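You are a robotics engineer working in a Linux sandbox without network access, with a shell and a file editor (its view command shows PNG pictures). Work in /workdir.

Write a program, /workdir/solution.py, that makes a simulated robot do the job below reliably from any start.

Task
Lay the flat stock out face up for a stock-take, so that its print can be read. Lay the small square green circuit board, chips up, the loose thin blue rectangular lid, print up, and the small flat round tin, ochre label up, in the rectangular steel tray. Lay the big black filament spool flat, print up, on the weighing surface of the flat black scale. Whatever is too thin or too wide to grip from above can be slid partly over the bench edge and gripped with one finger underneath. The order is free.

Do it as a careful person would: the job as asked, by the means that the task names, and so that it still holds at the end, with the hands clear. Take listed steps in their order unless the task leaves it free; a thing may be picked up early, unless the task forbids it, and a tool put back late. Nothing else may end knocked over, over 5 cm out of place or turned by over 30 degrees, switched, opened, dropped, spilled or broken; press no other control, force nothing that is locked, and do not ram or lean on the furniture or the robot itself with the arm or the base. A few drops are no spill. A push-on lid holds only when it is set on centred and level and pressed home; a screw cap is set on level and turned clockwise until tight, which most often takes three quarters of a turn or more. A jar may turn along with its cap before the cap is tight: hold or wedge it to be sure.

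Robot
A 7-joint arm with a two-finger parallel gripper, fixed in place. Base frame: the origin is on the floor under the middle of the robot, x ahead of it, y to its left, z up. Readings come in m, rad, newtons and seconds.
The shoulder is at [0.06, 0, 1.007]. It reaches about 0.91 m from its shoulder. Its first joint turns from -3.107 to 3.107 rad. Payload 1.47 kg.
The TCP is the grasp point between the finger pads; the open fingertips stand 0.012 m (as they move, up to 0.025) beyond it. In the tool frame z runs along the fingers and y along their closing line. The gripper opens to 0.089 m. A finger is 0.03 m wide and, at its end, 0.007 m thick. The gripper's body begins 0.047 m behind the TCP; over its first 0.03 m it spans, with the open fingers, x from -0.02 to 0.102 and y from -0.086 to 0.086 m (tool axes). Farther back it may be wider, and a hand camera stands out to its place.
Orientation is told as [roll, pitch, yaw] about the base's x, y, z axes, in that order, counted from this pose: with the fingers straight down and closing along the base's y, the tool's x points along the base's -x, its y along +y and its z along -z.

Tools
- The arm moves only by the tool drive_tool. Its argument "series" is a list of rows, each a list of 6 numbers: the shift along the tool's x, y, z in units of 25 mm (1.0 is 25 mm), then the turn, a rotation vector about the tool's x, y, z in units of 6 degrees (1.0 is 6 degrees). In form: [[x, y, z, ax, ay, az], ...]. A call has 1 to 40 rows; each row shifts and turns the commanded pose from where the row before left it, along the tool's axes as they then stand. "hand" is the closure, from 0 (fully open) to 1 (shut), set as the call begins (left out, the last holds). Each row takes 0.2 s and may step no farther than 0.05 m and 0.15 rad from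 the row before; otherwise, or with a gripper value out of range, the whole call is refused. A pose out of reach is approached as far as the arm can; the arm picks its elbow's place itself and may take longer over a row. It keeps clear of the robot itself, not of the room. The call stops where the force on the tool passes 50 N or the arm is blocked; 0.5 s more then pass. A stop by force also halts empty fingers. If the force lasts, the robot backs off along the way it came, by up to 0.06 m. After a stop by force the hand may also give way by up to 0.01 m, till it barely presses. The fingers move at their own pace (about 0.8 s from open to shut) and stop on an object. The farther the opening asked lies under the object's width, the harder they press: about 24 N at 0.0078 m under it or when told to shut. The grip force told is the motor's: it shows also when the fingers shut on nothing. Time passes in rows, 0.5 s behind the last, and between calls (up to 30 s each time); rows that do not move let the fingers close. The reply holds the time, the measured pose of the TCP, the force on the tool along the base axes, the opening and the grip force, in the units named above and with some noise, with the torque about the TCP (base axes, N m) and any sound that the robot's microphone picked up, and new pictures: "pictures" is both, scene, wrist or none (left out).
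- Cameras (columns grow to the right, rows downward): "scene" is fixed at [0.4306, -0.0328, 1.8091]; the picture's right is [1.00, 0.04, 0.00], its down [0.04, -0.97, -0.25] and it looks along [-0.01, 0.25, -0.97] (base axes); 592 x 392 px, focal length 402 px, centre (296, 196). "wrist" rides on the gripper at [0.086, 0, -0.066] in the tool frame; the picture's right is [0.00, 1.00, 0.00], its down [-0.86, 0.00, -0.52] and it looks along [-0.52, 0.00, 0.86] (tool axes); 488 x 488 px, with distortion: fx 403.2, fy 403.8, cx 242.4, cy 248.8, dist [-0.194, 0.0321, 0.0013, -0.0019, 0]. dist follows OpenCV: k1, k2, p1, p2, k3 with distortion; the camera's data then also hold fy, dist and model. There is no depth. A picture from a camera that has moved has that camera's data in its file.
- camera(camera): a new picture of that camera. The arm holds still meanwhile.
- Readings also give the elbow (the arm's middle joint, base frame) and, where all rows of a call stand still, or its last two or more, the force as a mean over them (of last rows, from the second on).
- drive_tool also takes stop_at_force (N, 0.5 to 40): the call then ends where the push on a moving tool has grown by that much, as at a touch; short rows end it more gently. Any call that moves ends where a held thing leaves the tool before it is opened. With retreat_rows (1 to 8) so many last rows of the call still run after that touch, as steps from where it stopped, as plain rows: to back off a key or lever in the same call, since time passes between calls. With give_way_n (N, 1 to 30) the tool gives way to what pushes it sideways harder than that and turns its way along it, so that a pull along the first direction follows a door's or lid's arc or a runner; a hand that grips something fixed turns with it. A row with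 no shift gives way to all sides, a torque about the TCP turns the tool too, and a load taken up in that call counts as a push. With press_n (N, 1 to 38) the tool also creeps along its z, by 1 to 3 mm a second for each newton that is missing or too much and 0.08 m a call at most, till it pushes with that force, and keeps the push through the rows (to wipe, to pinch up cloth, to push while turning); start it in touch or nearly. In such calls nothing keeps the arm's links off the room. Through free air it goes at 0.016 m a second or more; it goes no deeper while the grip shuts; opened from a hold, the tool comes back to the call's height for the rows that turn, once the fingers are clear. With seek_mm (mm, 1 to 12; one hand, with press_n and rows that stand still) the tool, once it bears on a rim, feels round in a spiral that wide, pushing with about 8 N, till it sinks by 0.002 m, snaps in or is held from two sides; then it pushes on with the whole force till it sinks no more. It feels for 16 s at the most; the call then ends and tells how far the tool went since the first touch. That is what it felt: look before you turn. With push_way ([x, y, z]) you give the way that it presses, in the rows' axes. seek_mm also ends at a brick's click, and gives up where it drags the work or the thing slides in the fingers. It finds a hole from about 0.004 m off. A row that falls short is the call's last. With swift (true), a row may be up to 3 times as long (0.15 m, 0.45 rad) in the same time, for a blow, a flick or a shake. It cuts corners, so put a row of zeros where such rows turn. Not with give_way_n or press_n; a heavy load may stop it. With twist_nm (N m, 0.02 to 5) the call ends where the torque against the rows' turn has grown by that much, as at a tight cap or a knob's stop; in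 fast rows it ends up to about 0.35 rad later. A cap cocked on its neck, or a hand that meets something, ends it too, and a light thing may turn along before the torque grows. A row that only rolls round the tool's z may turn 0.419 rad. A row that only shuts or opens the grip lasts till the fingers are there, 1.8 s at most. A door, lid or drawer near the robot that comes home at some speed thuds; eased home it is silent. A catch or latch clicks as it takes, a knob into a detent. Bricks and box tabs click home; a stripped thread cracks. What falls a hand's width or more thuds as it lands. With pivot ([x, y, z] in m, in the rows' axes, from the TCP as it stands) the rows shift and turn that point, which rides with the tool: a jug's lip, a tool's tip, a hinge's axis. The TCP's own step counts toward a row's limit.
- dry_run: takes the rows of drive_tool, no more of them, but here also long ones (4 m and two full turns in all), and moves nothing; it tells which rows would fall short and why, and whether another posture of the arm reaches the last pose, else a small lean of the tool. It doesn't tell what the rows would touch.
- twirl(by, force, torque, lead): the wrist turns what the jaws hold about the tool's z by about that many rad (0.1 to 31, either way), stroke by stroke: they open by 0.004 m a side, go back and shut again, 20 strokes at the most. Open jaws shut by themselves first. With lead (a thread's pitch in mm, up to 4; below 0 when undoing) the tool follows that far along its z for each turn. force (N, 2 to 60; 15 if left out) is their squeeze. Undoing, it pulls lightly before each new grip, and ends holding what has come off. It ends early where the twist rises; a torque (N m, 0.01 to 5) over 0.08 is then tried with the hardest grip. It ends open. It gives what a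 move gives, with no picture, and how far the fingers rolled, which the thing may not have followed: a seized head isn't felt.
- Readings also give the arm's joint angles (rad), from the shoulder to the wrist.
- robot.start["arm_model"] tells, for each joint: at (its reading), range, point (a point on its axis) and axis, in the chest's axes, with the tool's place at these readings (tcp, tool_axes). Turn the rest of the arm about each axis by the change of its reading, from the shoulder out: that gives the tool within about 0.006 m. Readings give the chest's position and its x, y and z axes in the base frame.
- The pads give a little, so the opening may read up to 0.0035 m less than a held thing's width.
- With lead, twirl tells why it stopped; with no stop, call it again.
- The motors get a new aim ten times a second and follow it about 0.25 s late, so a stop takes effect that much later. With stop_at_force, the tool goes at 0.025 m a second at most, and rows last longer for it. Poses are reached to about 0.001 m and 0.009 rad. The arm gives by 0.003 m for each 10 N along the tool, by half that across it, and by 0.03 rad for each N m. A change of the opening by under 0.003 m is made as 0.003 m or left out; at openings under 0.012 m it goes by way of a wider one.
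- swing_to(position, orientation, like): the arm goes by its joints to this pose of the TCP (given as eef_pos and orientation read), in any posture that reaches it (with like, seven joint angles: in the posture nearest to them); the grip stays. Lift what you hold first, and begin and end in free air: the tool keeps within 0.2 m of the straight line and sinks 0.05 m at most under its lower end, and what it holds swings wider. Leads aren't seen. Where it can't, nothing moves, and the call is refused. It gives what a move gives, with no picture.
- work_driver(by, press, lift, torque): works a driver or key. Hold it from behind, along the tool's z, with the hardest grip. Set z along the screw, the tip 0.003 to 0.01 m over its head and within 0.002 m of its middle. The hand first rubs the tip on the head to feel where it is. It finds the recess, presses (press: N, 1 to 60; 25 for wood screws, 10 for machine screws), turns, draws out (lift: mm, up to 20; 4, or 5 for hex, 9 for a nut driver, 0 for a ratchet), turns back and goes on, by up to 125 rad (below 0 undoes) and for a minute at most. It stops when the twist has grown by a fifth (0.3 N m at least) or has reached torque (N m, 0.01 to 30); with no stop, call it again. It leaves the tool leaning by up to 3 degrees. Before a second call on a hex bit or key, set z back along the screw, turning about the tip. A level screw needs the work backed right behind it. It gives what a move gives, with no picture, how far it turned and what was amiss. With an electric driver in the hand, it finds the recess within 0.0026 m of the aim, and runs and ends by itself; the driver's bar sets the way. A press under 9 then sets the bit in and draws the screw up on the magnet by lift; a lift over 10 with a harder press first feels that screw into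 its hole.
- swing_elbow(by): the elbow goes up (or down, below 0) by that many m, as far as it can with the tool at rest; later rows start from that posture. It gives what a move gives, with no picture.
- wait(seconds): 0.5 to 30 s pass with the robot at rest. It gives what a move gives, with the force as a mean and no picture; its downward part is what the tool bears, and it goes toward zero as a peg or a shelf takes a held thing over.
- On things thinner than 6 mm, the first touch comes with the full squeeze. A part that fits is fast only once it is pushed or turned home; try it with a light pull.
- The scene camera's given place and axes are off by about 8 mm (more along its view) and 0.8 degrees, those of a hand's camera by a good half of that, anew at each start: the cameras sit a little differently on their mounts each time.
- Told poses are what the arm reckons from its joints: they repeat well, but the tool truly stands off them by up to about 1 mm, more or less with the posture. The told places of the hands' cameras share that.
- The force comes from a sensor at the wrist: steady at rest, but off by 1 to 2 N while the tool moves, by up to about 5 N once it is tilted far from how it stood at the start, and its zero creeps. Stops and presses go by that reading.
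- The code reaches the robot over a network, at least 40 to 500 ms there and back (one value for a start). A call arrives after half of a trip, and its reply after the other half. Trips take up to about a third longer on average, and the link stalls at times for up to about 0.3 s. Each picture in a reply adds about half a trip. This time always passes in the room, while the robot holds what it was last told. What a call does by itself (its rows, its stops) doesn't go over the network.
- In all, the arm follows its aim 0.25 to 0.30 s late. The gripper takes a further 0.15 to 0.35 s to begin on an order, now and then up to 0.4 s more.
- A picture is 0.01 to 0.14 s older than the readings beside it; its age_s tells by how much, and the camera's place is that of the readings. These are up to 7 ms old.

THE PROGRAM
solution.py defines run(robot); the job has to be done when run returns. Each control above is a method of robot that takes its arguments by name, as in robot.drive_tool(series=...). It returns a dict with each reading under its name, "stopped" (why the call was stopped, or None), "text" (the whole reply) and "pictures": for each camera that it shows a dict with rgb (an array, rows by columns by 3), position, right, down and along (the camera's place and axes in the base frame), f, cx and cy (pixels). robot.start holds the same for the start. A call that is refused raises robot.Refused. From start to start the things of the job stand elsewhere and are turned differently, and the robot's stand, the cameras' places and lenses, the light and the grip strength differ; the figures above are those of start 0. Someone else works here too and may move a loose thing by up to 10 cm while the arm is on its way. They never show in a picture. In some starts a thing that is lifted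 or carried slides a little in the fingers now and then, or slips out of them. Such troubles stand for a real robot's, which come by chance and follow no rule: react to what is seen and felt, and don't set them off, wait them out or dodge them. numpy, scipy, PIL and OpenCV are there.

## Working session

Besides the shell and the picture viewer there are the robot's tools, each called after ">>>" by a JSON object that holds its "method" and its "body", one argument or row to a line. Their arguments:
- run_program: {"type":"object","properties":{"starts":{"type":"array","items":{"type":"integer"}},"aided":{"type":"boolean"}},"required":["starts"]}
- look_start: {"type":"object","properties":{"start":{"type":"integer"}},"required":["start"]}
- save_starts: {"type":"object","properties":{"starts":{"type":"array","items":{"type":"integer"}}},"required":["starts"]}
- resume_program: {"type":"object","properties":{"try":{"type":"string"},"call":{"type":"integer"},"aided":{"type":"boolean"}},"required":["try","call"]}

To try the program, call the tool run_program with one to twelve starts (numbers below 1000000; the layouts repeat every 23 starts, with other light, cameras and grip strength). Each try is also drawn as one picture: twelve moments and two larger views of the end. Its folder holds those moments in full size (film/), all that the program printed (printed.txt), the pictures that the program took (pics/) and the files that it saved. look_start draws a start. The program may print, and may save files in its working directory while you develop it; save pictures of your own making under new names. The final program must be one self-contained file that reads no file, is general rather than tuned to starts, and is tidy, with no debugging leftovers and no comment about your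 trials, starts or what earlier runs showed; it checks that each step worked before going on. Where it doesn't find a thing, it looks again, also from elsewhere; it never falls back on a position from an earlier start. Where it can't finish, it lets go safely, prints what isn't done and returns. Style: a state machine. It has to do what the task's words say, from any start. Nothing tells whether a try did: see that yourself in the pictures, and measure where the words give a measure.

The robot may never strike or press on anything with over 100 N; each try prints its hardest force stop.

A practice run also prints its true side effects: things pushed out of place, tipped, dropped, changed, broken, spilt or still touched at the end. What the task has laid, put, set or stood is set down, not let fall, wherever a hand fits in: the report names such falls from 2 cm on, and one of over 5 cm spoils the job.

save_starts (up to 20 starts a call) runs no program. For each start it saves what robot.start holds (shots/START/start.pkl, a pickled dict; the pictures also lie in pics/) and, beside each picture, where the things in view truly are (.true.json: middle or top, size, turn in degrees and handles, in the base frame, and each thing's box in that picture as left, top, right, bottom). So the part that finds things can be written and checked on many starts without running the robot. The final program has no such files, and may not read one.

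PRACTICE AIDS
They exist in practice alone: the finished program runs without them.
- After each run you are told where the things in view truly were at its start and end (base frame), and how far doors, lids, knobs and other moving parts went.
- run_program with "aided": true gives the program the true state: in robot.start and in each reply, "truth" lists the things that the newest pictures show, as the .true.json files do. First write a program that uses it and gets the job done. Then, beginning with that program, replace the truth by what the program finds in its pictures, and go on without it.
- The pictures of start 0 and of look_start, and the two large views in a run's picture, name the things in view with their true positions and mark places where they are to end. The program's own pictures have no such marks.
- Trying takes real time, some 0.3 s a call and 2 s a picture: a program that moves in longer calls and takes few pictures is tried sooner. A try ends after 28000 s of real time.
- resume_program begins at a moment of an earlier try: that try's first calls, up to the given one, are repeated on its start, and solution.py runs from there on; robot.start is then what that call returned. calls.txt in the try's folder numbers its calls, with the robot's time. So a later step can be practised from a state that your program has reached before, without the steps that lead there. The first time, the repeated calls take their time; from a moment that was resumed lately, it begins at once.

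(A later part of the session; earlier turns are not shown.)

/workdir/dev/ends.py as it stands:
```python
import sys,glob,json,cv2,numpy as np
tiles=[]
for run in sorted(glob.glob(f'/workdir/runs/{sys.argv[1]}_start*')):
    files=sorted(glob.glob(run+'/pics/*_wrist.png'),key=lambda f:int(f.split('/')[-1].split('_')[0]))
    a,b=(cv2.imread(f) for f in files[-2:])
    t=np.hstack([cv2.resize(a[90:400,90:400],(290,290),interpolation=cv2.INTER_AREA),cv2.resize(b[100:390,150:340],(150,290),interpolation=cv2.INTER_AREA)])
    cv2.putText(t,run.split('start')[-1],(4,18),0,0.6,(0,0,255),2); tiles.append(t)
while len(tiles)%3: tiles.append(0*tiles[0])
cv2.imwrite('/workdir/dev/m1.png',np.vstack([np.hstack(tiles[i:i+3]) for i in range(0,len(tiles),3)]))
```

>>> {"method": "run_program", "body": {
  "starts": [141,142,143,144,145,146,147,148,149,150,151,152]
}}

```text
start 141: the program ran to its end; ended at 296 s after 147 calls; force stops 0; side effects: none; picture: runs/043_start141/film.png
truly, at the start (base frame, m): power board middle [0.604, 0.112, 0.765], turned -114.0 degrees; steel charging tray middle [0.684, -0.057, 0.767], turned 150.0 degrees; screw box lid middle [0.481, 0.142, 0.761], turned -45.0 degrees; flux tin middle [0.732, 0.08, 0.767], turned -167.0 degrees; black filament spool middle [0.36, 0.359, 0.79], turned 103.0 degrees; kitchen scale pan top [0.2, 0.533, 0.778], turned -45.0 degrees; paint brush middle [0.569, 0.414, 0.768], turned -45.0 degrees; white propeller middle [0.668, 0.244, 0.769], turned -45.0 degrees; sponge middle [0.438, 0.552, 0.776]
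truly, at the end (base frame, m): power board middle [0.686, -0.066, 0.769], turned -90.0 degrees; steel charging tray middle [0.684, -0.057, 0.767], turned 150.0 degrees; screw box lid middle [0.745, -0.075, 0.765], turned -105.0 degrees; flux tin middle [0.641, -0.02, 0.771], turned 155.0 degrees; black filament spool middle [0.203, 0.536, 0.808], turned 102.0 degrees; kitchen scale pan top [0.2, 0.533, 0.778], turned -45.0 degrees; flux remover button middle [0.254, 0.686, 0.893], slid to -0.0 (shut 0.0, open 0.003); kitchen scale tare button middle [0.165, 0.42, 0.779], slid to -0.0 (shut 0.0, open 0.002); kitchen scale middle [0.187, 0.52, 0.769], turned -45.0 degrees; flux remover can middle [0.254, 0.686, 0.822], turned -45.0 degrees; sponge middle [0.438, 0.552, 0.776]
truly, parts that move: flux remover button slides from 0 (shut) to 3 (open) mm: -0 at the start, -0 to -0 on the way, -0 at the end; kitchen scale tare button slides from 0 (shut) to 2 (open) mm: -0 at the start, -0 to -0 on the way, -0 at the end; thrust stand throttle dial turns from 0 (shut) to 180 (open) degrees: 0 at the start, 0 to 0 on the way, 0 at the end; checker load key slides from 0 (shut) to 2 (open) mm: -0 at the start, -0 to -0 on the way, -0 at the end; thrust stand arm key slides from 0 (shut) to 2 (open) mm: -0 at the start, -0 to -0 on the way, -0 at the end; tape drawer slides from 0 (shut) to 320 (open) mm: 0 at the start, 0 to 0 on the way, 0 at the end; spares drawer slides from 0 (shut) to 320 (open) mm: 0 at the start, 0 to 0 on the way, 0 at the end; tool drawer slides from 0 (shut) to 320 (open) mm: 0 at the start, 0 to 0 on the way, 0 at the end
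board, grip: it has moved
done: the spool face up in its place, the scale
done: the lid face up in its place, the tray
done: the board face up in its place, the tray
done: the tin face up in its place, the tray

start 142: the program ran to its end; ended at 288 s after 134 calls; force stops 0; side effects: none; picture: runs/043_start142/film.png
truly, at the start (base frame, m): power board middle [0.75, 0.322, 0.765], turned 44.0 degrees; steel charging tray middle [0.767, -0.159, 0.767], turned 158.0 degrees; screw box lid middle [0.481, 0.142, 0.761], turned -45.0 degrees; flux tin middle [0.541, 0.176, 0.767], turned 88.0 degrees; black filament spool middle [0.387, 0.354, 0.79], turned 32.0 degrees; kitchen scale pan top [0.2, 0.533, 0.778], turned -45.0 degrees; paint brush middle [0.569, 0.414, 0.768], turned -45.0 degrees; sponge middle [0.438, 0.552, 0.776]; kitchen scale middle [0.187, 0.52, 0.769], turned -45.0 degrees
truly, at the end (base frame, m): power board middle [0.777, -0.152, 0.769], turned -22.0 degrees; steel charging tray middle [0.767, -0.159, 0.767], turned 158.0 degrees; screw box lid middle [0.832, -0.169, 0.765], turned -112.0 degrees; flux tin middle [0.716, -0.128, 0.771], turned 21.0 degrees; black filament spool middle [0.203, 0.536, 0.808], turned 31.0 degrees; kitchen scale pan top [0.2, 0.533, 0.778], turned -45.0 degrees; flux remover button middle [0.254, 0.686, 0.893], slid to -0.0 (shut 0.0, open 0.003); kitchen scale tare button middle [0.165, 0.42, 0.779], slid to -0.0 (shut 0.0, open 0.002); kitchen scale middle [0.187, 0.52, 0.769], turned -45.0 degrees; flux remover can middle [0.254, 0.686, 0.822], turned -45.0 degrees; sponge middle [0.438, 0.552, 0.776]
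truly, parts that move: flux remover button slides from 0 (shut) to 3 (open) mm: -0 at the start, -0 to -0 on the way, -0 at the end; kitchen scale tare button slides from 0 (shut) to 2 (open) mm: -0 at the start, -0 to -0 on the way, -0 at the end; thrust stand throttle dial turns from 0 (shut) to 180 (open) degrees: 0 at the start, 0 to 0 on the way, 0 at the end; thrust stand arm key slides from 0 (shut) to 2 (open) mm: -0 at the start, -0 to -0 on the way, -0 at the end; checker load key slides from 0 (shut) to 2 (open) mm: -0 at the start, -0 to -0 on the way, -0 at the end; radio throttle stick turns from -25 (shut) to 25 (open) degrees: -25 at the start, -25 to -25 on the way, -25 at the end; radio roll stick turns from -25 (shut) to 25 (open) degrees: -0 at the start, -0 to -0 on the way, -0 at the end; tool drawer slides from 0 (shut) to 320 (open) mm: 0 at the start, 0 to 0 on the way, 0 at the end
done: the spool face up in its place, the scale
done: the lid face up in its place, the tray
done: the board face up in its place, the tray
done: the tin face up in its place, the tray

start 143: the program ran to its end; ended at 239 s after 134 calls; force stops 0; side effects: none; picture: runs/043_start143/film.png
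truly, at the start (base frame, m): power board middle [0.882, -0.016, 0.765], turned -64.0 degrees; steel charging tray middle [0.798, -0.133, 0.767], turned -57.0 degrees; screw box lid middle [0.516, 0.106, 0.761], turned -45.0 degrees; flux tin middle [0.589, 0.001, 0.767], turned -119.0 degrees; black filament spool middle [0.447, 0.263, 0.79], turned -137.0 degrees; kitchen scale pan top [0.235, 0.497, 0.778], turned -45.0 degrees; sponge middle [0.474, 0.516, 0.776]; flux remover button middle [0.29, 0.651, 0.893], slid to -0.0 (shut 0.0, open 0.003); paint brush middle [0.604, 0.379, 0.768], turned -45.0 degrees; kitchen scale middle [0.223, 0.484, 0.769], turned -45.0 degrees; wire offcut middle [0.53, 0.551, 0.761], turned -25.0 degrees; wire offcut middle [0.556, 0.541, 0.761], turned 85.0 degrees; flux remover can middle [0.29, 0.651, 0.822], turned -45.0 degrees; wire offcut middle [0.446, 0.643, 0.761], turned 30.0 degrees
truly, at the end (base frame, m): power board middle [0.789, -0.135, 0.769], turned -101.0 degrees; steel charging tray middle [0.798, -0.133, 0.767], turned -57.0 degrees; screw box lid middle [0.841, -0.176, 0.765], turned -133.0 degrees; flux tin middle [0.773, -0.074, 0.771], turned -131.0 degrees; black filament spool middle [0.236, 0.502, 0.808], turned -136.0 degrees; kitchen scale pan top [0.235, 0.497, 0.778], turned -45.0 degrees; flux remover button middle [0.29, 0.651, 0.893], slid to -0.0 (shut 0.0, open 0.003); kitchen scale tare button middle [0.201, 0.385, 0.779], slid to -0.0 (shut 0.0, open 0.002); kitchen scale middle [0.223, 0.484, 0.769], turned -45.0 degrees; flux remover can middle [0.29, 0.651, 0.822], turned -45.0 degrees; sponge middle [0.474, 0.516, 0.776]
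truly, parts that move: flux remover button slides from 0 (shut) to 3 (open) mm: -0 at the start, -0 to -0 on the way, -0 at the end; thrust stand arm key slides from 0 (shut) to 2 (open) mm: -0 at the start, -0 to -0 on the way, -0 at the end; thrust stand throttle dial turns from 0 (shut) to 180 (open) degrees: 0 at the start, 0 to 0 on the way, 0 at the end; checker load key slides from 0 (shut) to 2 (open) mm: -0 at the start, -0 to -0 on the way, -0 at the end; tape drawer slides from 0 (shut) to 320 (open) mm: 0 at the start, 0 to 0 on the way, 0 at the end; kitchen scale tare button slides from 0 (shut) to 2 (open) mm: -0 at the start, -0 to -0 on the way, -0 at the end; spares drawer slides from 0 (shut) to 320 (open) mm: 0 at the start, 0 to 0 on the way, 0 at the end; radio throttle stick turns from -25 (shut) to 25 (open) degrees: -25 at the start, -25 to -25 on the way, -25 at the end
done: the spool face up in its place, the scale
done: the lid face up in its place, the tray
done: the board face up in its place, the tray
done: the tin face up in its place, the tray

start 144: the program ran to its end; ended at 281 s after 134 calls; force stops 0; side effects: none; picture: runs/043_start144/film.png
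truly, at the start (base frame, m): power board middle [0.766, 0.101, 0.765], turned 67.0 degrees; steel charging tray middle [0.829, -0.077, 0.767], turned -138.0 degrees; screw box lid middle [0.516, 0.177, 0.761], turned -45.0 degrees; flux tin middle [0.59, 0.237, 0.767], turned 171.0 degrees; black filament spool middle [0.374, 0.377, 0.79], turned -160.0 degrees; kitchen scale pan top [0.235, 0.568, 0.778], turned -45.0 degrees; white propeller middle [0.703, 0.28, 0.769], turned -45.0 degrees
truly, at the end (base frame, m): power board middle [0.79, -0.106, 0.769], turned 102.0 degrees; steel charging tray middle [0.83, -0.077, 0.767], turned -138.0 degrees; screw box lid middle [0.883, -0.044, 0.765], turned -62.0 degrees; flux tin middle [0.842, -0.081, 0.771], turned 130.0 degrees; black filament spool middle [0.237, 0.571, 0.808], turned -161.0 degrees; kitchen scale pan top [0.235, 0.568, 0.778], turned -45.0 degrees; kitchen scale tare button middle [0.201, 0.455, 0.779], slid to -0.0 (shut 0.0, open 0.002); flux remover button middle [0.29, 0.721, 0.893], slid to -0.0 (shut 0.0, open 0.003); kitchen scale middle [0.223, 0.555, 0.769], turned -45.0 degrees; flux remover can middle [0.29, 0.721, 0.822], turned -45.0 degrees; sponge middle [0.474, 0.587, 0.776]
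truly, parts that move: flux remover button slides from 0 (shut) to 3 (open) mm: -0 at the start, -0 to -0 on the way, -0 at the end; kitchen scale tare button slides from 0 (shut) to 2 (open) mm: -0 at the start, -0 to -0 on the way, -0 at the end; thrust stand throttle dial turns from 0 (shut) to 180 (open) degrees: 0 at the start, 0 to 0 on the way, 0 at the end; thrust stand arm key slides from 0 (shut) to 2 (open) mm: -0 at the start, -0 to -0 on the way, -0 at the end; checker load key slides from 0 (shut) to 2 (open) mm: -0 at the start, -0 to -0 on the way, -0 at the end; radio throttle stick turns from -25 (shut) to 25 (open) degrees: -25 at the start, -25 to -25 on the way, -25 at the end; radio roll stick turns from -25 (shut) to 25 (open) degrees: -0 at the start, -0 to -0 on the way, -0 at the end; radio power key slides from 0 (shut) to 2 (open) mm: -0 at the start, -0 to -0 on the way, -0 at the end
done: the spool face up in its place, the scale
done: the lid face up in its place, the tray
done: the board face up in its place, the tray
done: the tin face up in its place, the tray

start 145: the program ran to its end; ended at 345 s after 181 calls; force stops 0; side effects: none; picture: runs/043_start145/film.png
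truly, at the start (base frame, m): power board middle [0.601, -0.037, 0.765], turned 164.0 degrees; steel charging tray middle [0.764, -0.121, 0.767], turned 161.0 degrees; screw box lid middle [0.481, 0.071, 0.761], turned -45.0 degrees; flux tin middle [0.651, 0.048, 0.767], turned -164.0 degrees; black filament spool middle [0.379, 0.267, 0.79], turned -24.0 degrees; kitchen scale pan top [0.2, 0.462, 0.778], turned -45.0 degrees; paint brush middle [0.569, 0.343, 0.768], turned -45.0 degrees; white propeller middle [0.668, 0.174, 0.769], turned -45.0 degrees; sponge middle [0.438, 0.481, 0.776]; kitchen scale middle [0.187, 0.449, 0.769], turned -45.0 degrees
truly, at the end (base frame, m): power board middle [0.777, -0.116, 0.769], turned 161.0 degrees; steel charging tray middle [0.764, -0.121, 0.767], turned 161.0 degrees; screw box lid middle [0.836, -0.13, 0.765], turned -109.0 degrees; flux tin middle [0.712, -0.093, 0.771], turned 110.0 degrees; black filament spool middle [0.203, 0.466, 0.808], turned -24.0 degrees; kitchen scale pan top [0.2, 0.462, 0.778], turned -45.0 degrees; flux remover button middle [0.254, 0.615, 0.893], slid to -0.0 (shut 0.0, open 0.003); kitchen scale tare button middle [0.165, 0.349, 0.779], slid to -0.0 (shut 0.0, open 0.002); kitchen scale middle [0.187, 0.449, 0.769], turned -45.0 degrees; flux remover can middle [0.254, 0.615, 0.822], turned -45.0 degrees; sponge middle [0.438, 0.481, 0.776]
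truly, parts that move: flux remover button slides from 0 (shut) to 3 (open) mm: -0 at the start, -0 to -0 on the way, -0 at the end; thrust stand throttle dial turns from 0 (shut) to 180 (open) degrees: 0 at the start, 0 to 0 on the way, 0 at the end; thrust stand arm key slides from 0 (shut) to 2 (open) mm: -0 at the start, -0 to -0 on the way, -0 at the end; checker load key slides from 0 (shut) to 2 (open) mm: -0 at the start, -0 to -0 on the way, -0 at the end; thrust stand guard turns from 0 (shut) to 95 (open) degrees: -0 at the start, -0 to -0 on the way, -0 at the end; kitchen scale tare button slides from 0 (shut) to 2 (open) mm: -0 at the start, -0 to -0 on the way, -0 at the end; radio throttle stick turns from -25 (shut) to 25 (open) degrees: -25 at the start, -25 to -25 on the way, -25 at the end; radio power key slides from 0 (shut) to 2 (open) mm: -0 at the start, -0 to -0 on the way, -0 at the end
lid, carry: stopped in row 20: the held thing left the tool; the commanded pose is now the measured one
done: the spool face up in its place, the scale
done: the lid face up in its place, the tray
done: the board face up in its place, the tray
done: the tin face up in its place, the tray

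start 146: the program ran to its end; ended at 273 s after 133 calls; force stops 0; side effects: none; picture: runs/043_start146/film.png
truly, at the start (base frame, m): power board middle [0.706, 0.181, 0.765], turned -66.0 degrees; steel charging tray middle [0.784, -0.019, 0.767], turned 77.0 degrees; screw box lid middle [0.551, 0.142, 0.761], turned -45.0 degrees; flux tin middle [0.62, 0.144, 0.767], turned -16.0 degrees; black filament spool middle [0.397, 0.31, 0.79], turned -152.0 degrees; kitchen scale pan top [0.271, 0.533, 0.778], turned -45.0 degrees
truly, at the end (base frame, m): power board middle [0.813, 0.02, 0.769], turned -104.0 degrees; steel charging tray middle [0.784, -0.019, 0.767], turned 77.0 degrees; screw box lid middle [0.802, -0.076, 0.765], turned -102.0 degrees; flux tin middle [0.751, -0.055, 0.771], turned -51.0 degrees; black filament spool middle [0.271, 0.538, 0.808], turned -152.0 degrees; kitchen scale pan top [0.271, 0.533, 0.778], turned -45.0 degrees; flux remover button middle [0.325, 0.686, 0.893], slid to -0.0 (shut 0.0, open 0.003); kitchen scale tare button middle [0.236, 0.42, 0.779], slid to -0.0 (shut 0.0, open 0.002); kitchen scale middle [0.258, 0.52, 0.769], turned -45.0 degrees; flux remover can middle [0.325, 0.686, 0.822], turned -45.0 degrees; sponge middle [0.509, 0.552, 0.776]
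truly, parts that move: flux remover button slides from 0 (shut) to 3 (open) mm: -0 at the start, -0 to -0 on the way, -0 at the end; checker load key slides from 0 (shut) to 2 (open) mm: -0 at the start, -0 to -0 on the way, -0 at the end; kitchen scale tare button slides from 0 (shut) to 2 (open) mm: -0 at the start, -0 to -0 on the way, -0 at the end; thrust stand arm key slides from 0 (shut) to 2 (open) mm: -0 at the start, -0 to -0 on the way, -0 at the end; thrust stand throttle dial turns from 0 (shut) to 180 (open) degrees: 0 at the start, 0 to 0 on the way, 0 at the end; radio throttle stick turns from -25 (shut) to 25 (open) degrees: -25 at the start, -25 to -25 on the way, -25 at the end; radio power key slides from 0 (shut) to 2 (open) mm: -0 at the start, -0 to -0 on the way, -0 at the end; radio arm key slides from 0 (shut) to 2 (open) mm: -0 at the start, -0 to -0 on the way, -0 at the end
done: the spool face up in its place, the scale
done: the lid face up in its place, the tray
done: the board face up in its place, the tray
done: the tin face up in its place, the tray

start 147: the program ran to its end; ended at 260 s after 134 calls; force stops 0; side effects: none; picture: runs/043_start147/film.png
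truly, at the start (base frame, m): power board middle [0.748, -0.027, 0.765], turned 165.0 degrees; steel charging tray middle [0.797, -0.249, 0.767], turned -138.0 degrees; screw box lid middle [0.516, 0.036, 0.761], turned -45.0 degrees; flux tin middle [0.53, -0.046, 0.767], turned -159.0 degrees; black filament spool middle [0.403, 0.242, 0.79], turned 118.0 degrees; kitchen scale pan top [0.235, 0.426, 0.778], turned -45.0 degrees
truly, at the end (base frame, m): power board middle [0.779, -0.285, 0.769], turned 162.0 degrees; steel charging tray middle [0.797, -0.249, 0.767], turned -138.0 degrees; screw box lid middle [0.853, -0.236, 0.765], turned -139.0 degrees; flux tin middle [0.815, -0.2, 0.771], turned 175.0 degrees; black filament spool middle [0.239, 0.432, 0.808], turned 117.0 degrees; kitchen scale pan top [0.235, 0.426, 0.778], turned -45.0 degrees; flux remover button middle [0.29, 0.58, 0.893], slid to -0.0 (shut 0.0, open 0.003); kitchen scale tare button middle [0.201, 0.314, 0.779], slid to -0.0 (shut 0.0, open 0.002); kitchen scale middle [0.223, 0.414, 0.769], turned -45.0 degrees; flux remover can middle [0.29, 0.58, 0.822], turned -45.0 degrees; sponge middle [0.474, 0.446, 0.776]
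truly, parts that move: flux remover button slides from 0 (shut) to 3 (open) mm: -0 at the start, -0 to -0 on the way, -0 at the end; thrust stand arm key slides from 0 (shut) to 2 (open) mm: -0 at the start, -0 to -0 on the way, -0 at the end; thrust stand throttle dial turns from 0 (shut) to 180 (open) degrees: 0 at the start, 0 to 0 on the way, 0 at the end; checker load key slides from 0 (shut) to 2 (open) mm: -0 at the start, -0 to -0 on the way, -0 at the end; kitchen scale tare button slides from 0 (shut) to 2 (open) mm: -0 at the start, -0 to -0 on the way, -0 at the end; radio throttle stick turns from -25 (shut) to 25 (open) degrees: -25 at the start, -25 to -25 on the way, -25 at the end; radio power key slides from 0 (shut) to 2 (open) mm: -0 at the start, -0 to -0 on the way, -0 at the end; radio roll stick turns from -25 (shut) to 25 (open) degrees: -0 at the start, -0 to -0 on the way, -0 at the end
done: the spool face up in its place, the scale
done: the lid face up in its place, the tray
done: the board face up in its place, the tray
done: the tin face up in its place, the tray

start 148: the program ran to its end; ended at 318 s after 163 calls; force stops 0; side effects: none; picture: runs/043_start148/film.png
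truly, at the start (base frame, m): power board middle [0.655, 0.151, 0.765], turned -103.0 degrees; steel charging tray middle [0.827, -0.161, 0.767], turned 127.0 degrees; screw box lid middle [0.516, 0.106, 0.761], turned -45.0 degrees; flux tin middle [0.686, 0.398, 0.767], turned -29.0 degrees; black filament spool middle [0.387, 0.273, 0.79], turned 159.0 degrees; kitchen scale pan top [0.235, 0.497, 0.778], turned -45.0 degrees
truly, at the end (base frame, m): power board middle [0.834, -0.158, 0.769], turned -113.0 degrees; steel charging tray middle [0.827, -0.161, 0.767], turned 127.0 degrees; screw box lid middle [0.87, -0.202, 0.765], turned -129.0 degrees; flux tin middle [0.787, -0.123, 0.771], turned -113.0 degrees; black filament spool middle [0.237, 0.501, 0.808], turned 156.0 degrees; kitchen scale pan top [0.235, 0.497, 0.778], turned -45.0 degrees; flux remover button middle [0.29, 0.651, 0.893], slid to -0.0 (shut 0.0, open 0.003); kitchen scale tare button middle [0.201, 0.385, 0.779], slid to -0.0 (shut 0.0, open 0.002); kitchen scale middle [0.223, 0.484, 0.769], turned -45.0 degrees; flux remover can middle [0.29, 0.651, 0.822], turned -45.0 degrees; sponge middle [0.474, 0.516, 0.776]
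truly, parts that move: flux remover button slides from 0 (shut) to 3 (open) mm: -0 at the start, -0 to -0 on the way, -0 at the end; thrust stand throttle dial turns from 0 (shut) to 180 (open) degrees: 0 at the start, 0 to 0 on the way, 0 at the end; thrust stand arm key slides from 0 (shut) to 2 (open) mm: -0 at the start, -0 to -0 on the way, -0 at the end; kitchen scale tare button slides from 0 (shut) to 2 (open) mm: -0 at the start, -0 to -0 on the way, -0 at the end; checker load key slides from 0 (shut) to 2 (open) mm: -0 at the start, -0 to -0 on the way, -0 at the end; radio power key slides from 0 (shut) to 2 (open) mm: -0 at the start, -0 to -0 on the way, -0 at the end; radio roll stick turns from -25 (shut) to 25 (open) degrees: -0 at the start, -0 to -0 on the way, -0 at the end; tape drawer slides from 0 (shut) to 320 (open) mm: 0 at the start, 0 to 0 on the way, 0 at the end
tin, grip: stopped in row 4: the held thing left the tool; the commanded pose is now the measured one
done: the spool face up in its place, the scale
done: the lid face up in its place, the tray
done: the board face up in its place, the tray
done: the tin face up in its place, the tray

start 149: the program ran to its end; ended at 276 s after 133 calls; force stops 0; side effects: none; picture: runs/043_start149/film.png
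truly, at the start (base frame, m): power board middle [0.554, 0.268, 0.765], turned -55.0 degrees; steel charging tray middle [0.751, -0.124, 0.767], turned 35.0 degrees; screw box lid middle [0.481, 0.142, 0.761], turned -45.0 degrees; flux tin middle [0.559, 0.145, 0.767], turned 52.0 degrees; black filament spool middle [0.353, 0.358, 0.79], turned -68.0 degrees; kitchen scale pan top [0.2, 0.533, 0.778], turned -45.0 degrees; paint brush middle [0.569, 0.414, 0.768], turned -45.0 degrees; kitchen scale tare button middle [0.165, 0.42, 0.779], slid to -0.0 (shut 0.0, open 0.002); sponge middle [0.438, 0.552, 0.776]; white propeller middle [0.668, 0.244, 0.769], turned -45.0 degrees; kitchen scale middle [0.187, 0.52, 0.769], turned -45.0 degrees
truly, at the end (base frame, m): power board middle [0.701, -0.145, 0.769], turned -55.0 degrees; steel charging tray middle [0.751, -0.124, 0.767], turned 35.0 degrees; screw box lid middle [0.803, -0.104, 0.765], turned -84.0 degrees; flux tin middle [0.751, -0.111, 0.771], turned 49.0 degrees; black filament spool middle [0.201, 0.534, 0.808], turned -68.0 degrees; kitchen scale pan top [0.2, 0.533, 0.778], turned -45.0 degrees; flux remover button middle [0.254, 0.686, 0.893], slid to -0.0 (shut 0.0, open 0.003); kitchen scale tare button middle [0.165, 0.42, 0.779], slid to -0.0 (shut 0.0, open 0.002); kitchen scale middle [0.187, 0.52, 0.769], turned -45.0 degrees; flux remover can middle [0.254, 0.686, 0.822], turned -45.0 degrees; sponge middle [0.438, 0.552, 0.776]
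truly, parts that move: kitchen scale tare button slides from 0 (shut) to 2 (open) mm: -0 at the start, -0 to -0 on the way, -0 at the end; flux remover button slides from 0 (shut) to 3 (open) mm: -0 at the start, -0 to -0 on the way, -0 at the end; checker load key slides from 0 (shut) to 2 (open) mm: -0 at the start, -0 to -0 on the way, -0 at the end; thrust stand arm key slides from 0 (shut) to 2 (open) mm: -0 at the start, -0 to -0 on the way, -0 at the end; thrust stand throttle dial turns from 0 (shut) to 180 (open) degrees: 0 at the start, 0 to 0 on the way, 0 at the end; radio throttle stick turns from -25 (shut) to 25 (open) degrees: -25 at the start, -25 to -25 on the way, -25 at the end; radio power key slides from 0 (shut) to 2 (open) mm: -0 at the start, -0 to -0 on the way, -0 at the end; radio roll stick turns from -25 (shut) to 25 (open) degrees: -0 at the start, -0 to -0 on the way, -0 at the end
done: the spool face up in its place, the scale
done: the lid face up in its place, the tray
done: the board face up in its place, the tray
done: the tin face up in its place, the tray

start 150: the program ran to its end; ended at 257 s after 133 calls; force stops 0; side effects: none; picture: runs/043_start150/film.png
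truly, at the start (base frame, m): power board middle [0.752, 0.261, 0.765], turned 175.0 degrees; steel charging tray middle [0.769, -0.061, 0.767], turned 174.0 degrees; screw box lid middle [0.516, 0.106, 0.761], turned -45.0 degrees; flux tin middle [0.553, 0.197, 0.767], turned -165.0 degrees; black filament spool middle [0.412, 0.302, 0.79], turned 26.0 degrees; kitchen scale pan top [0.235, 0.497, 0.778], turned -45.0 degrees
truly, at the end (base frame, m): power board middle [0.776, -0.051, 0.769], turned 174.0 degrees; steel charging tray middle [0.769, -0.061, 0.767], turned 174.0 degrees; screw box lid middle [0.835, -0.052, 0.765], turned -95.0 degrees; flux tin middle [0.709, -0.045, 0.771], turned 122.0 degrees; black filament spool middle [0.239, 0.501, 0.808], turned 25.0 degrees; kitchen scale pan top [0.235, 0.497, 0.778], turned -45.0 degrees; flux remover button middle [0.29, 0.651, 0.893], slid to -0.0 (shut 0.0, open 0.003); kitchen scale tare button middle [0.201, 0.385, 0.779], slid to -0.0 (shut 0.0, open 0.002); kitchen scale middle [0.223, 0.484, 0.769], turned -45.0 degrees; flux remover can middle [0.29, 0.651, 0.822], turned -45.0 degrees; sponge middle [0.474, 0.516, 0.776]
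truly, parts that move: flux remover button slides from 0 (shut) to 3 (open) mm: -0 at the start, -0 to -0 on the way, -0 at the end; thrust stand arm key slides from 0 (shut) to 2 (open) mm: -0 at the start, -0 to -0 on the way, -0 at the end; thrust stand throttle dial turns from 0 (shut) to 180 (open) degrees: 0 at the start, 0 to 0 on the way, 0 at the end; checker load key slides from 0 (shut) to 2 (open) mm: -0 at the start, -0 to -0 on the way, -0 at the end; kitchen scale tare button slides from 0 (shut) to 2 (open) mm: -0 at the start, -0 to -0 on the way, -0 at the end; tape drawer slides from 0 (shut) to 320 (open) mm: 0 at the start, 0 to 0 on the way, 0 at the end; spares drawer slides from 0 (shut) to 320 (open) mm: 0 at the start, 0 to 0 on the way, 0 at the end; radio throttle stick turns from -25 (shut) to 25 (open) degrees: -25 at the start, -25 to -25 on the way, -25 at the end
done: the spool face up in its place, the scale
done: the lid face up in its place, the tray
done: the board face up in its place, the tray
done: the tin face up in its place, the tray

start 151: the program ran to its end; ended at 260 s after 133 calls; force stops 0; side effects: none; picture: runs/043_start151/film.png
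truly, at the start (base frame, m): power board middle [0.817, 0.072, 0.765], turned 140.0 degrees; steel charging tray middle [0.866, -0.067, 0.767], turned -143.0 degrees; screw box lid middle [0.587, 0.106, 0.761], turned -45.0 degrees; flux tin middle [0.698, 0.19, 0.767], turned -60.0 degrees; black filament spool middle [0.444, 0.314, 0.79], turned -125.0 degrees; kitchen scale pan top [0.306, 0.497, 0.778], turned -45.0 degrees
truly, at the end (base frame, m): power board middle [0.824, -0.094, 0.769], turned -173.0 degrees; steel charging tray middle [0.866, -0.067, 0.767], turned -143.0 degrees; screw box lid middle [0.912, -0.023, 0.765], turned -67.0 degrees; flux tin middle [0.877, -0.074, 0.771], turned -83.0 degrees; black filament spool middle [0.308, 0.5, 0.808], turned -125.0 degrees; kitchen scale pan top [0.306, 0.497, 0.778], turned -45.0 degrees; flux remover button middle [0.361, 0.651, 0.893], slid to -0.0 (shut 0.0, open 0.003); kitchen scale tare button middle [0.272, 0.385, 0.779], slid to -0.0 (shut 0.0, open 0.002); kitchen scale middle [0.293, 0.484, 0.769], turned -45.0 degrees; flux remover can middle [0.361, 0.651, 0.822], turned -45.0 degrees; sponge middle [0.544, 0.516, 0.776]
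truly, parts that move: flux remover button slides from 0 (shut) to 3 (open) mm: -0 at the start, -0 to -0 on the way, -0 at the end; kitchen scale tare button slides from 0 (shut) to 2 (open) mm: -0 at the start, -0 to -0 on the way, -0 at the end; thrust stand throttle dial turns from 0 (shut) to 180 (open) degrees: 0 at the start, 0 to 0 on the way, 0 at the end; thrust stand arm key slides from 0 (shut) to 2 (open) mm: -0 at the start, -0 to -0 on the way, -0 at the end; checker load key slides from 0 (shut) to 2 (open) mm: -0 at the start, -0 to -0 on the way, -0 at the end; radio throttle stick turns from -25 (shut) to 25 (open) degrees: -25 at the start, -25 to -25 on the way, -25 at the end; radio power key slides from 0 (shut) to 2 (open) mm: -0 at the start, -0 to -0 on the way, -0 at the end; radio roll stick turns from -25 (shut) to 25 (open) degrees: -0 at the start, -0 to -0 on the way, -0 at the end
done: the spool face up in its place, the scale
done: the lid face up in its place, the tray
done: the board face up in its place, the tray
done: the tin face up in its place, the tray

start 152: the program ran to its end; ended at 243 s after 133 calls; force stops 0; side effects: none; picture: runs/043_start152/film.png
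truly, at the start (base frame, m): power board middle [0.782, 0.276, 0.765], turned -5.0 degrees; steel charging tray middle [0.756, -0.081, 0.767], turned 106.0 degrees; screw box lid middle [0.516, 0.106, 0.761], turned -45.0 degrees; flux tin middle [0.612, 0.152, 0.767], turned -14.0 degrees; black filament spool middle [0.41, 0.334, 0.79], turned 54.0 degrees; kitchen scale pan top [0.235, 0.497, 0.778], turned -45.0 degrees; sponge middle [0.474, 0.516, 0.776]; kitchen scale tare button middle [0.201, 0.385, 0.779], slid to -0.0 (shut 0.0, open 0.002); paint brush middle [0.605, 0.378, 0.768], turned -45.0 degrees; flux remover button middle [0.29, 0.651, 0.893], slid to -0.0 (shut 0.0, open 0.003); kitchen scale middle [0.223, 0.484, 0.769], turned -45.0 degrees; wire offcut middle [0.53, 0.551, 0.761], turned -25.0 degrees; wire offcut middle [0.556, 0.541, 0.761], turned 85.0 degrees; flux remover can middle [0.29, 0.651, 0.822], turned -45.0 degrees; white propeller middle [0.704, 0.209, 0.769], turned -45.0 degrees; soldering iron middle [0.49, 0.684, 0.796], turned -45.0 degrees
truly, at the end (base frame, m): power board middle [0.76, -0.04, 0.769], turned -13.0 degrees; steel charging tray middle [0.756, -0.081, 0.767], turned 106.0 degrees; screw box lid middle [0.8, -0.119, 0.765], turned -74.0 degrees; flux tin middle [0.746, -0.123, 0.771], turned -35.0 degrees; black filament spool middle [0.238, 0.499, 0.808], turned 52.0 degrees; kitchen scale pan top [0.235, 0.497, 0.778], turned -45.0 degrees; flux remover button middle [0.29, 0.651, 0.893], slid to -0.0 (shut 0.0, open 0.003); kitchen scale tare button middle [0.201, 0.385, 0.779], slid to -0.0 (shut 0.0, open 0.002); kitchen scale middle [0.223, 0.484, 0.769], turned -45.0 degrees; flux remover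 can middle [0.29, 0.651, 0.822], turned -45.0 degrees; sponge middle [0.474, 0.516, 0.776]
truly, parts that move: kitchen scale tare button slides from 0 (shut) to 2 (open) mm: -0 at the start, -0 to -0 on the way, -0 at the end; flux remover button slides from 0 (shut) to 3 (open) mm: -0 at the start, -0 to -0 on the way, -0 at the end; thrust stand throttle dial turns from 0 (shut) to 180 (open) degrees: 0 at the start, 0 to 0 on the way, 0 at the end; thrust stand arm key slides from 0 (shut) to 2 (open) mm: -0 at the start, -0 to -0 on the way, -0 at the end; checker load key slides from 0 (shut) to 2 (open) mm: -0 at the start, -0 to -0 on the way, -0 at the end; radio throttle stick turns from -25 (shut) to 25 (open) degrees: -25 at the start, -25 to -25 on the way, -25 at the end; radio power key slides from 0 (shut) to 2 (open) mm: -0 at the start, -0 to -0 on the way, -0 at the end; radio roll stick turns from -25 (shut) to 25 (open) degrees: -0 at the start, -0 to -0 on the way, -0 at the end
done: the spool face up in its place, the scale
done: the lid face up in its place, the tray
done: the board face up in its place, the tray
done: the tin face up in its place, the tray
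```

```bash
cd /workdir && python dev/ends.py 043 && md5sum solution.py dev/solution_043.py
```

```text
7b661d3802f6506a94087a7de27a0693  solution.py
7b661d3802f6506a94087a7de27a0693  dev/solution_043.py
```

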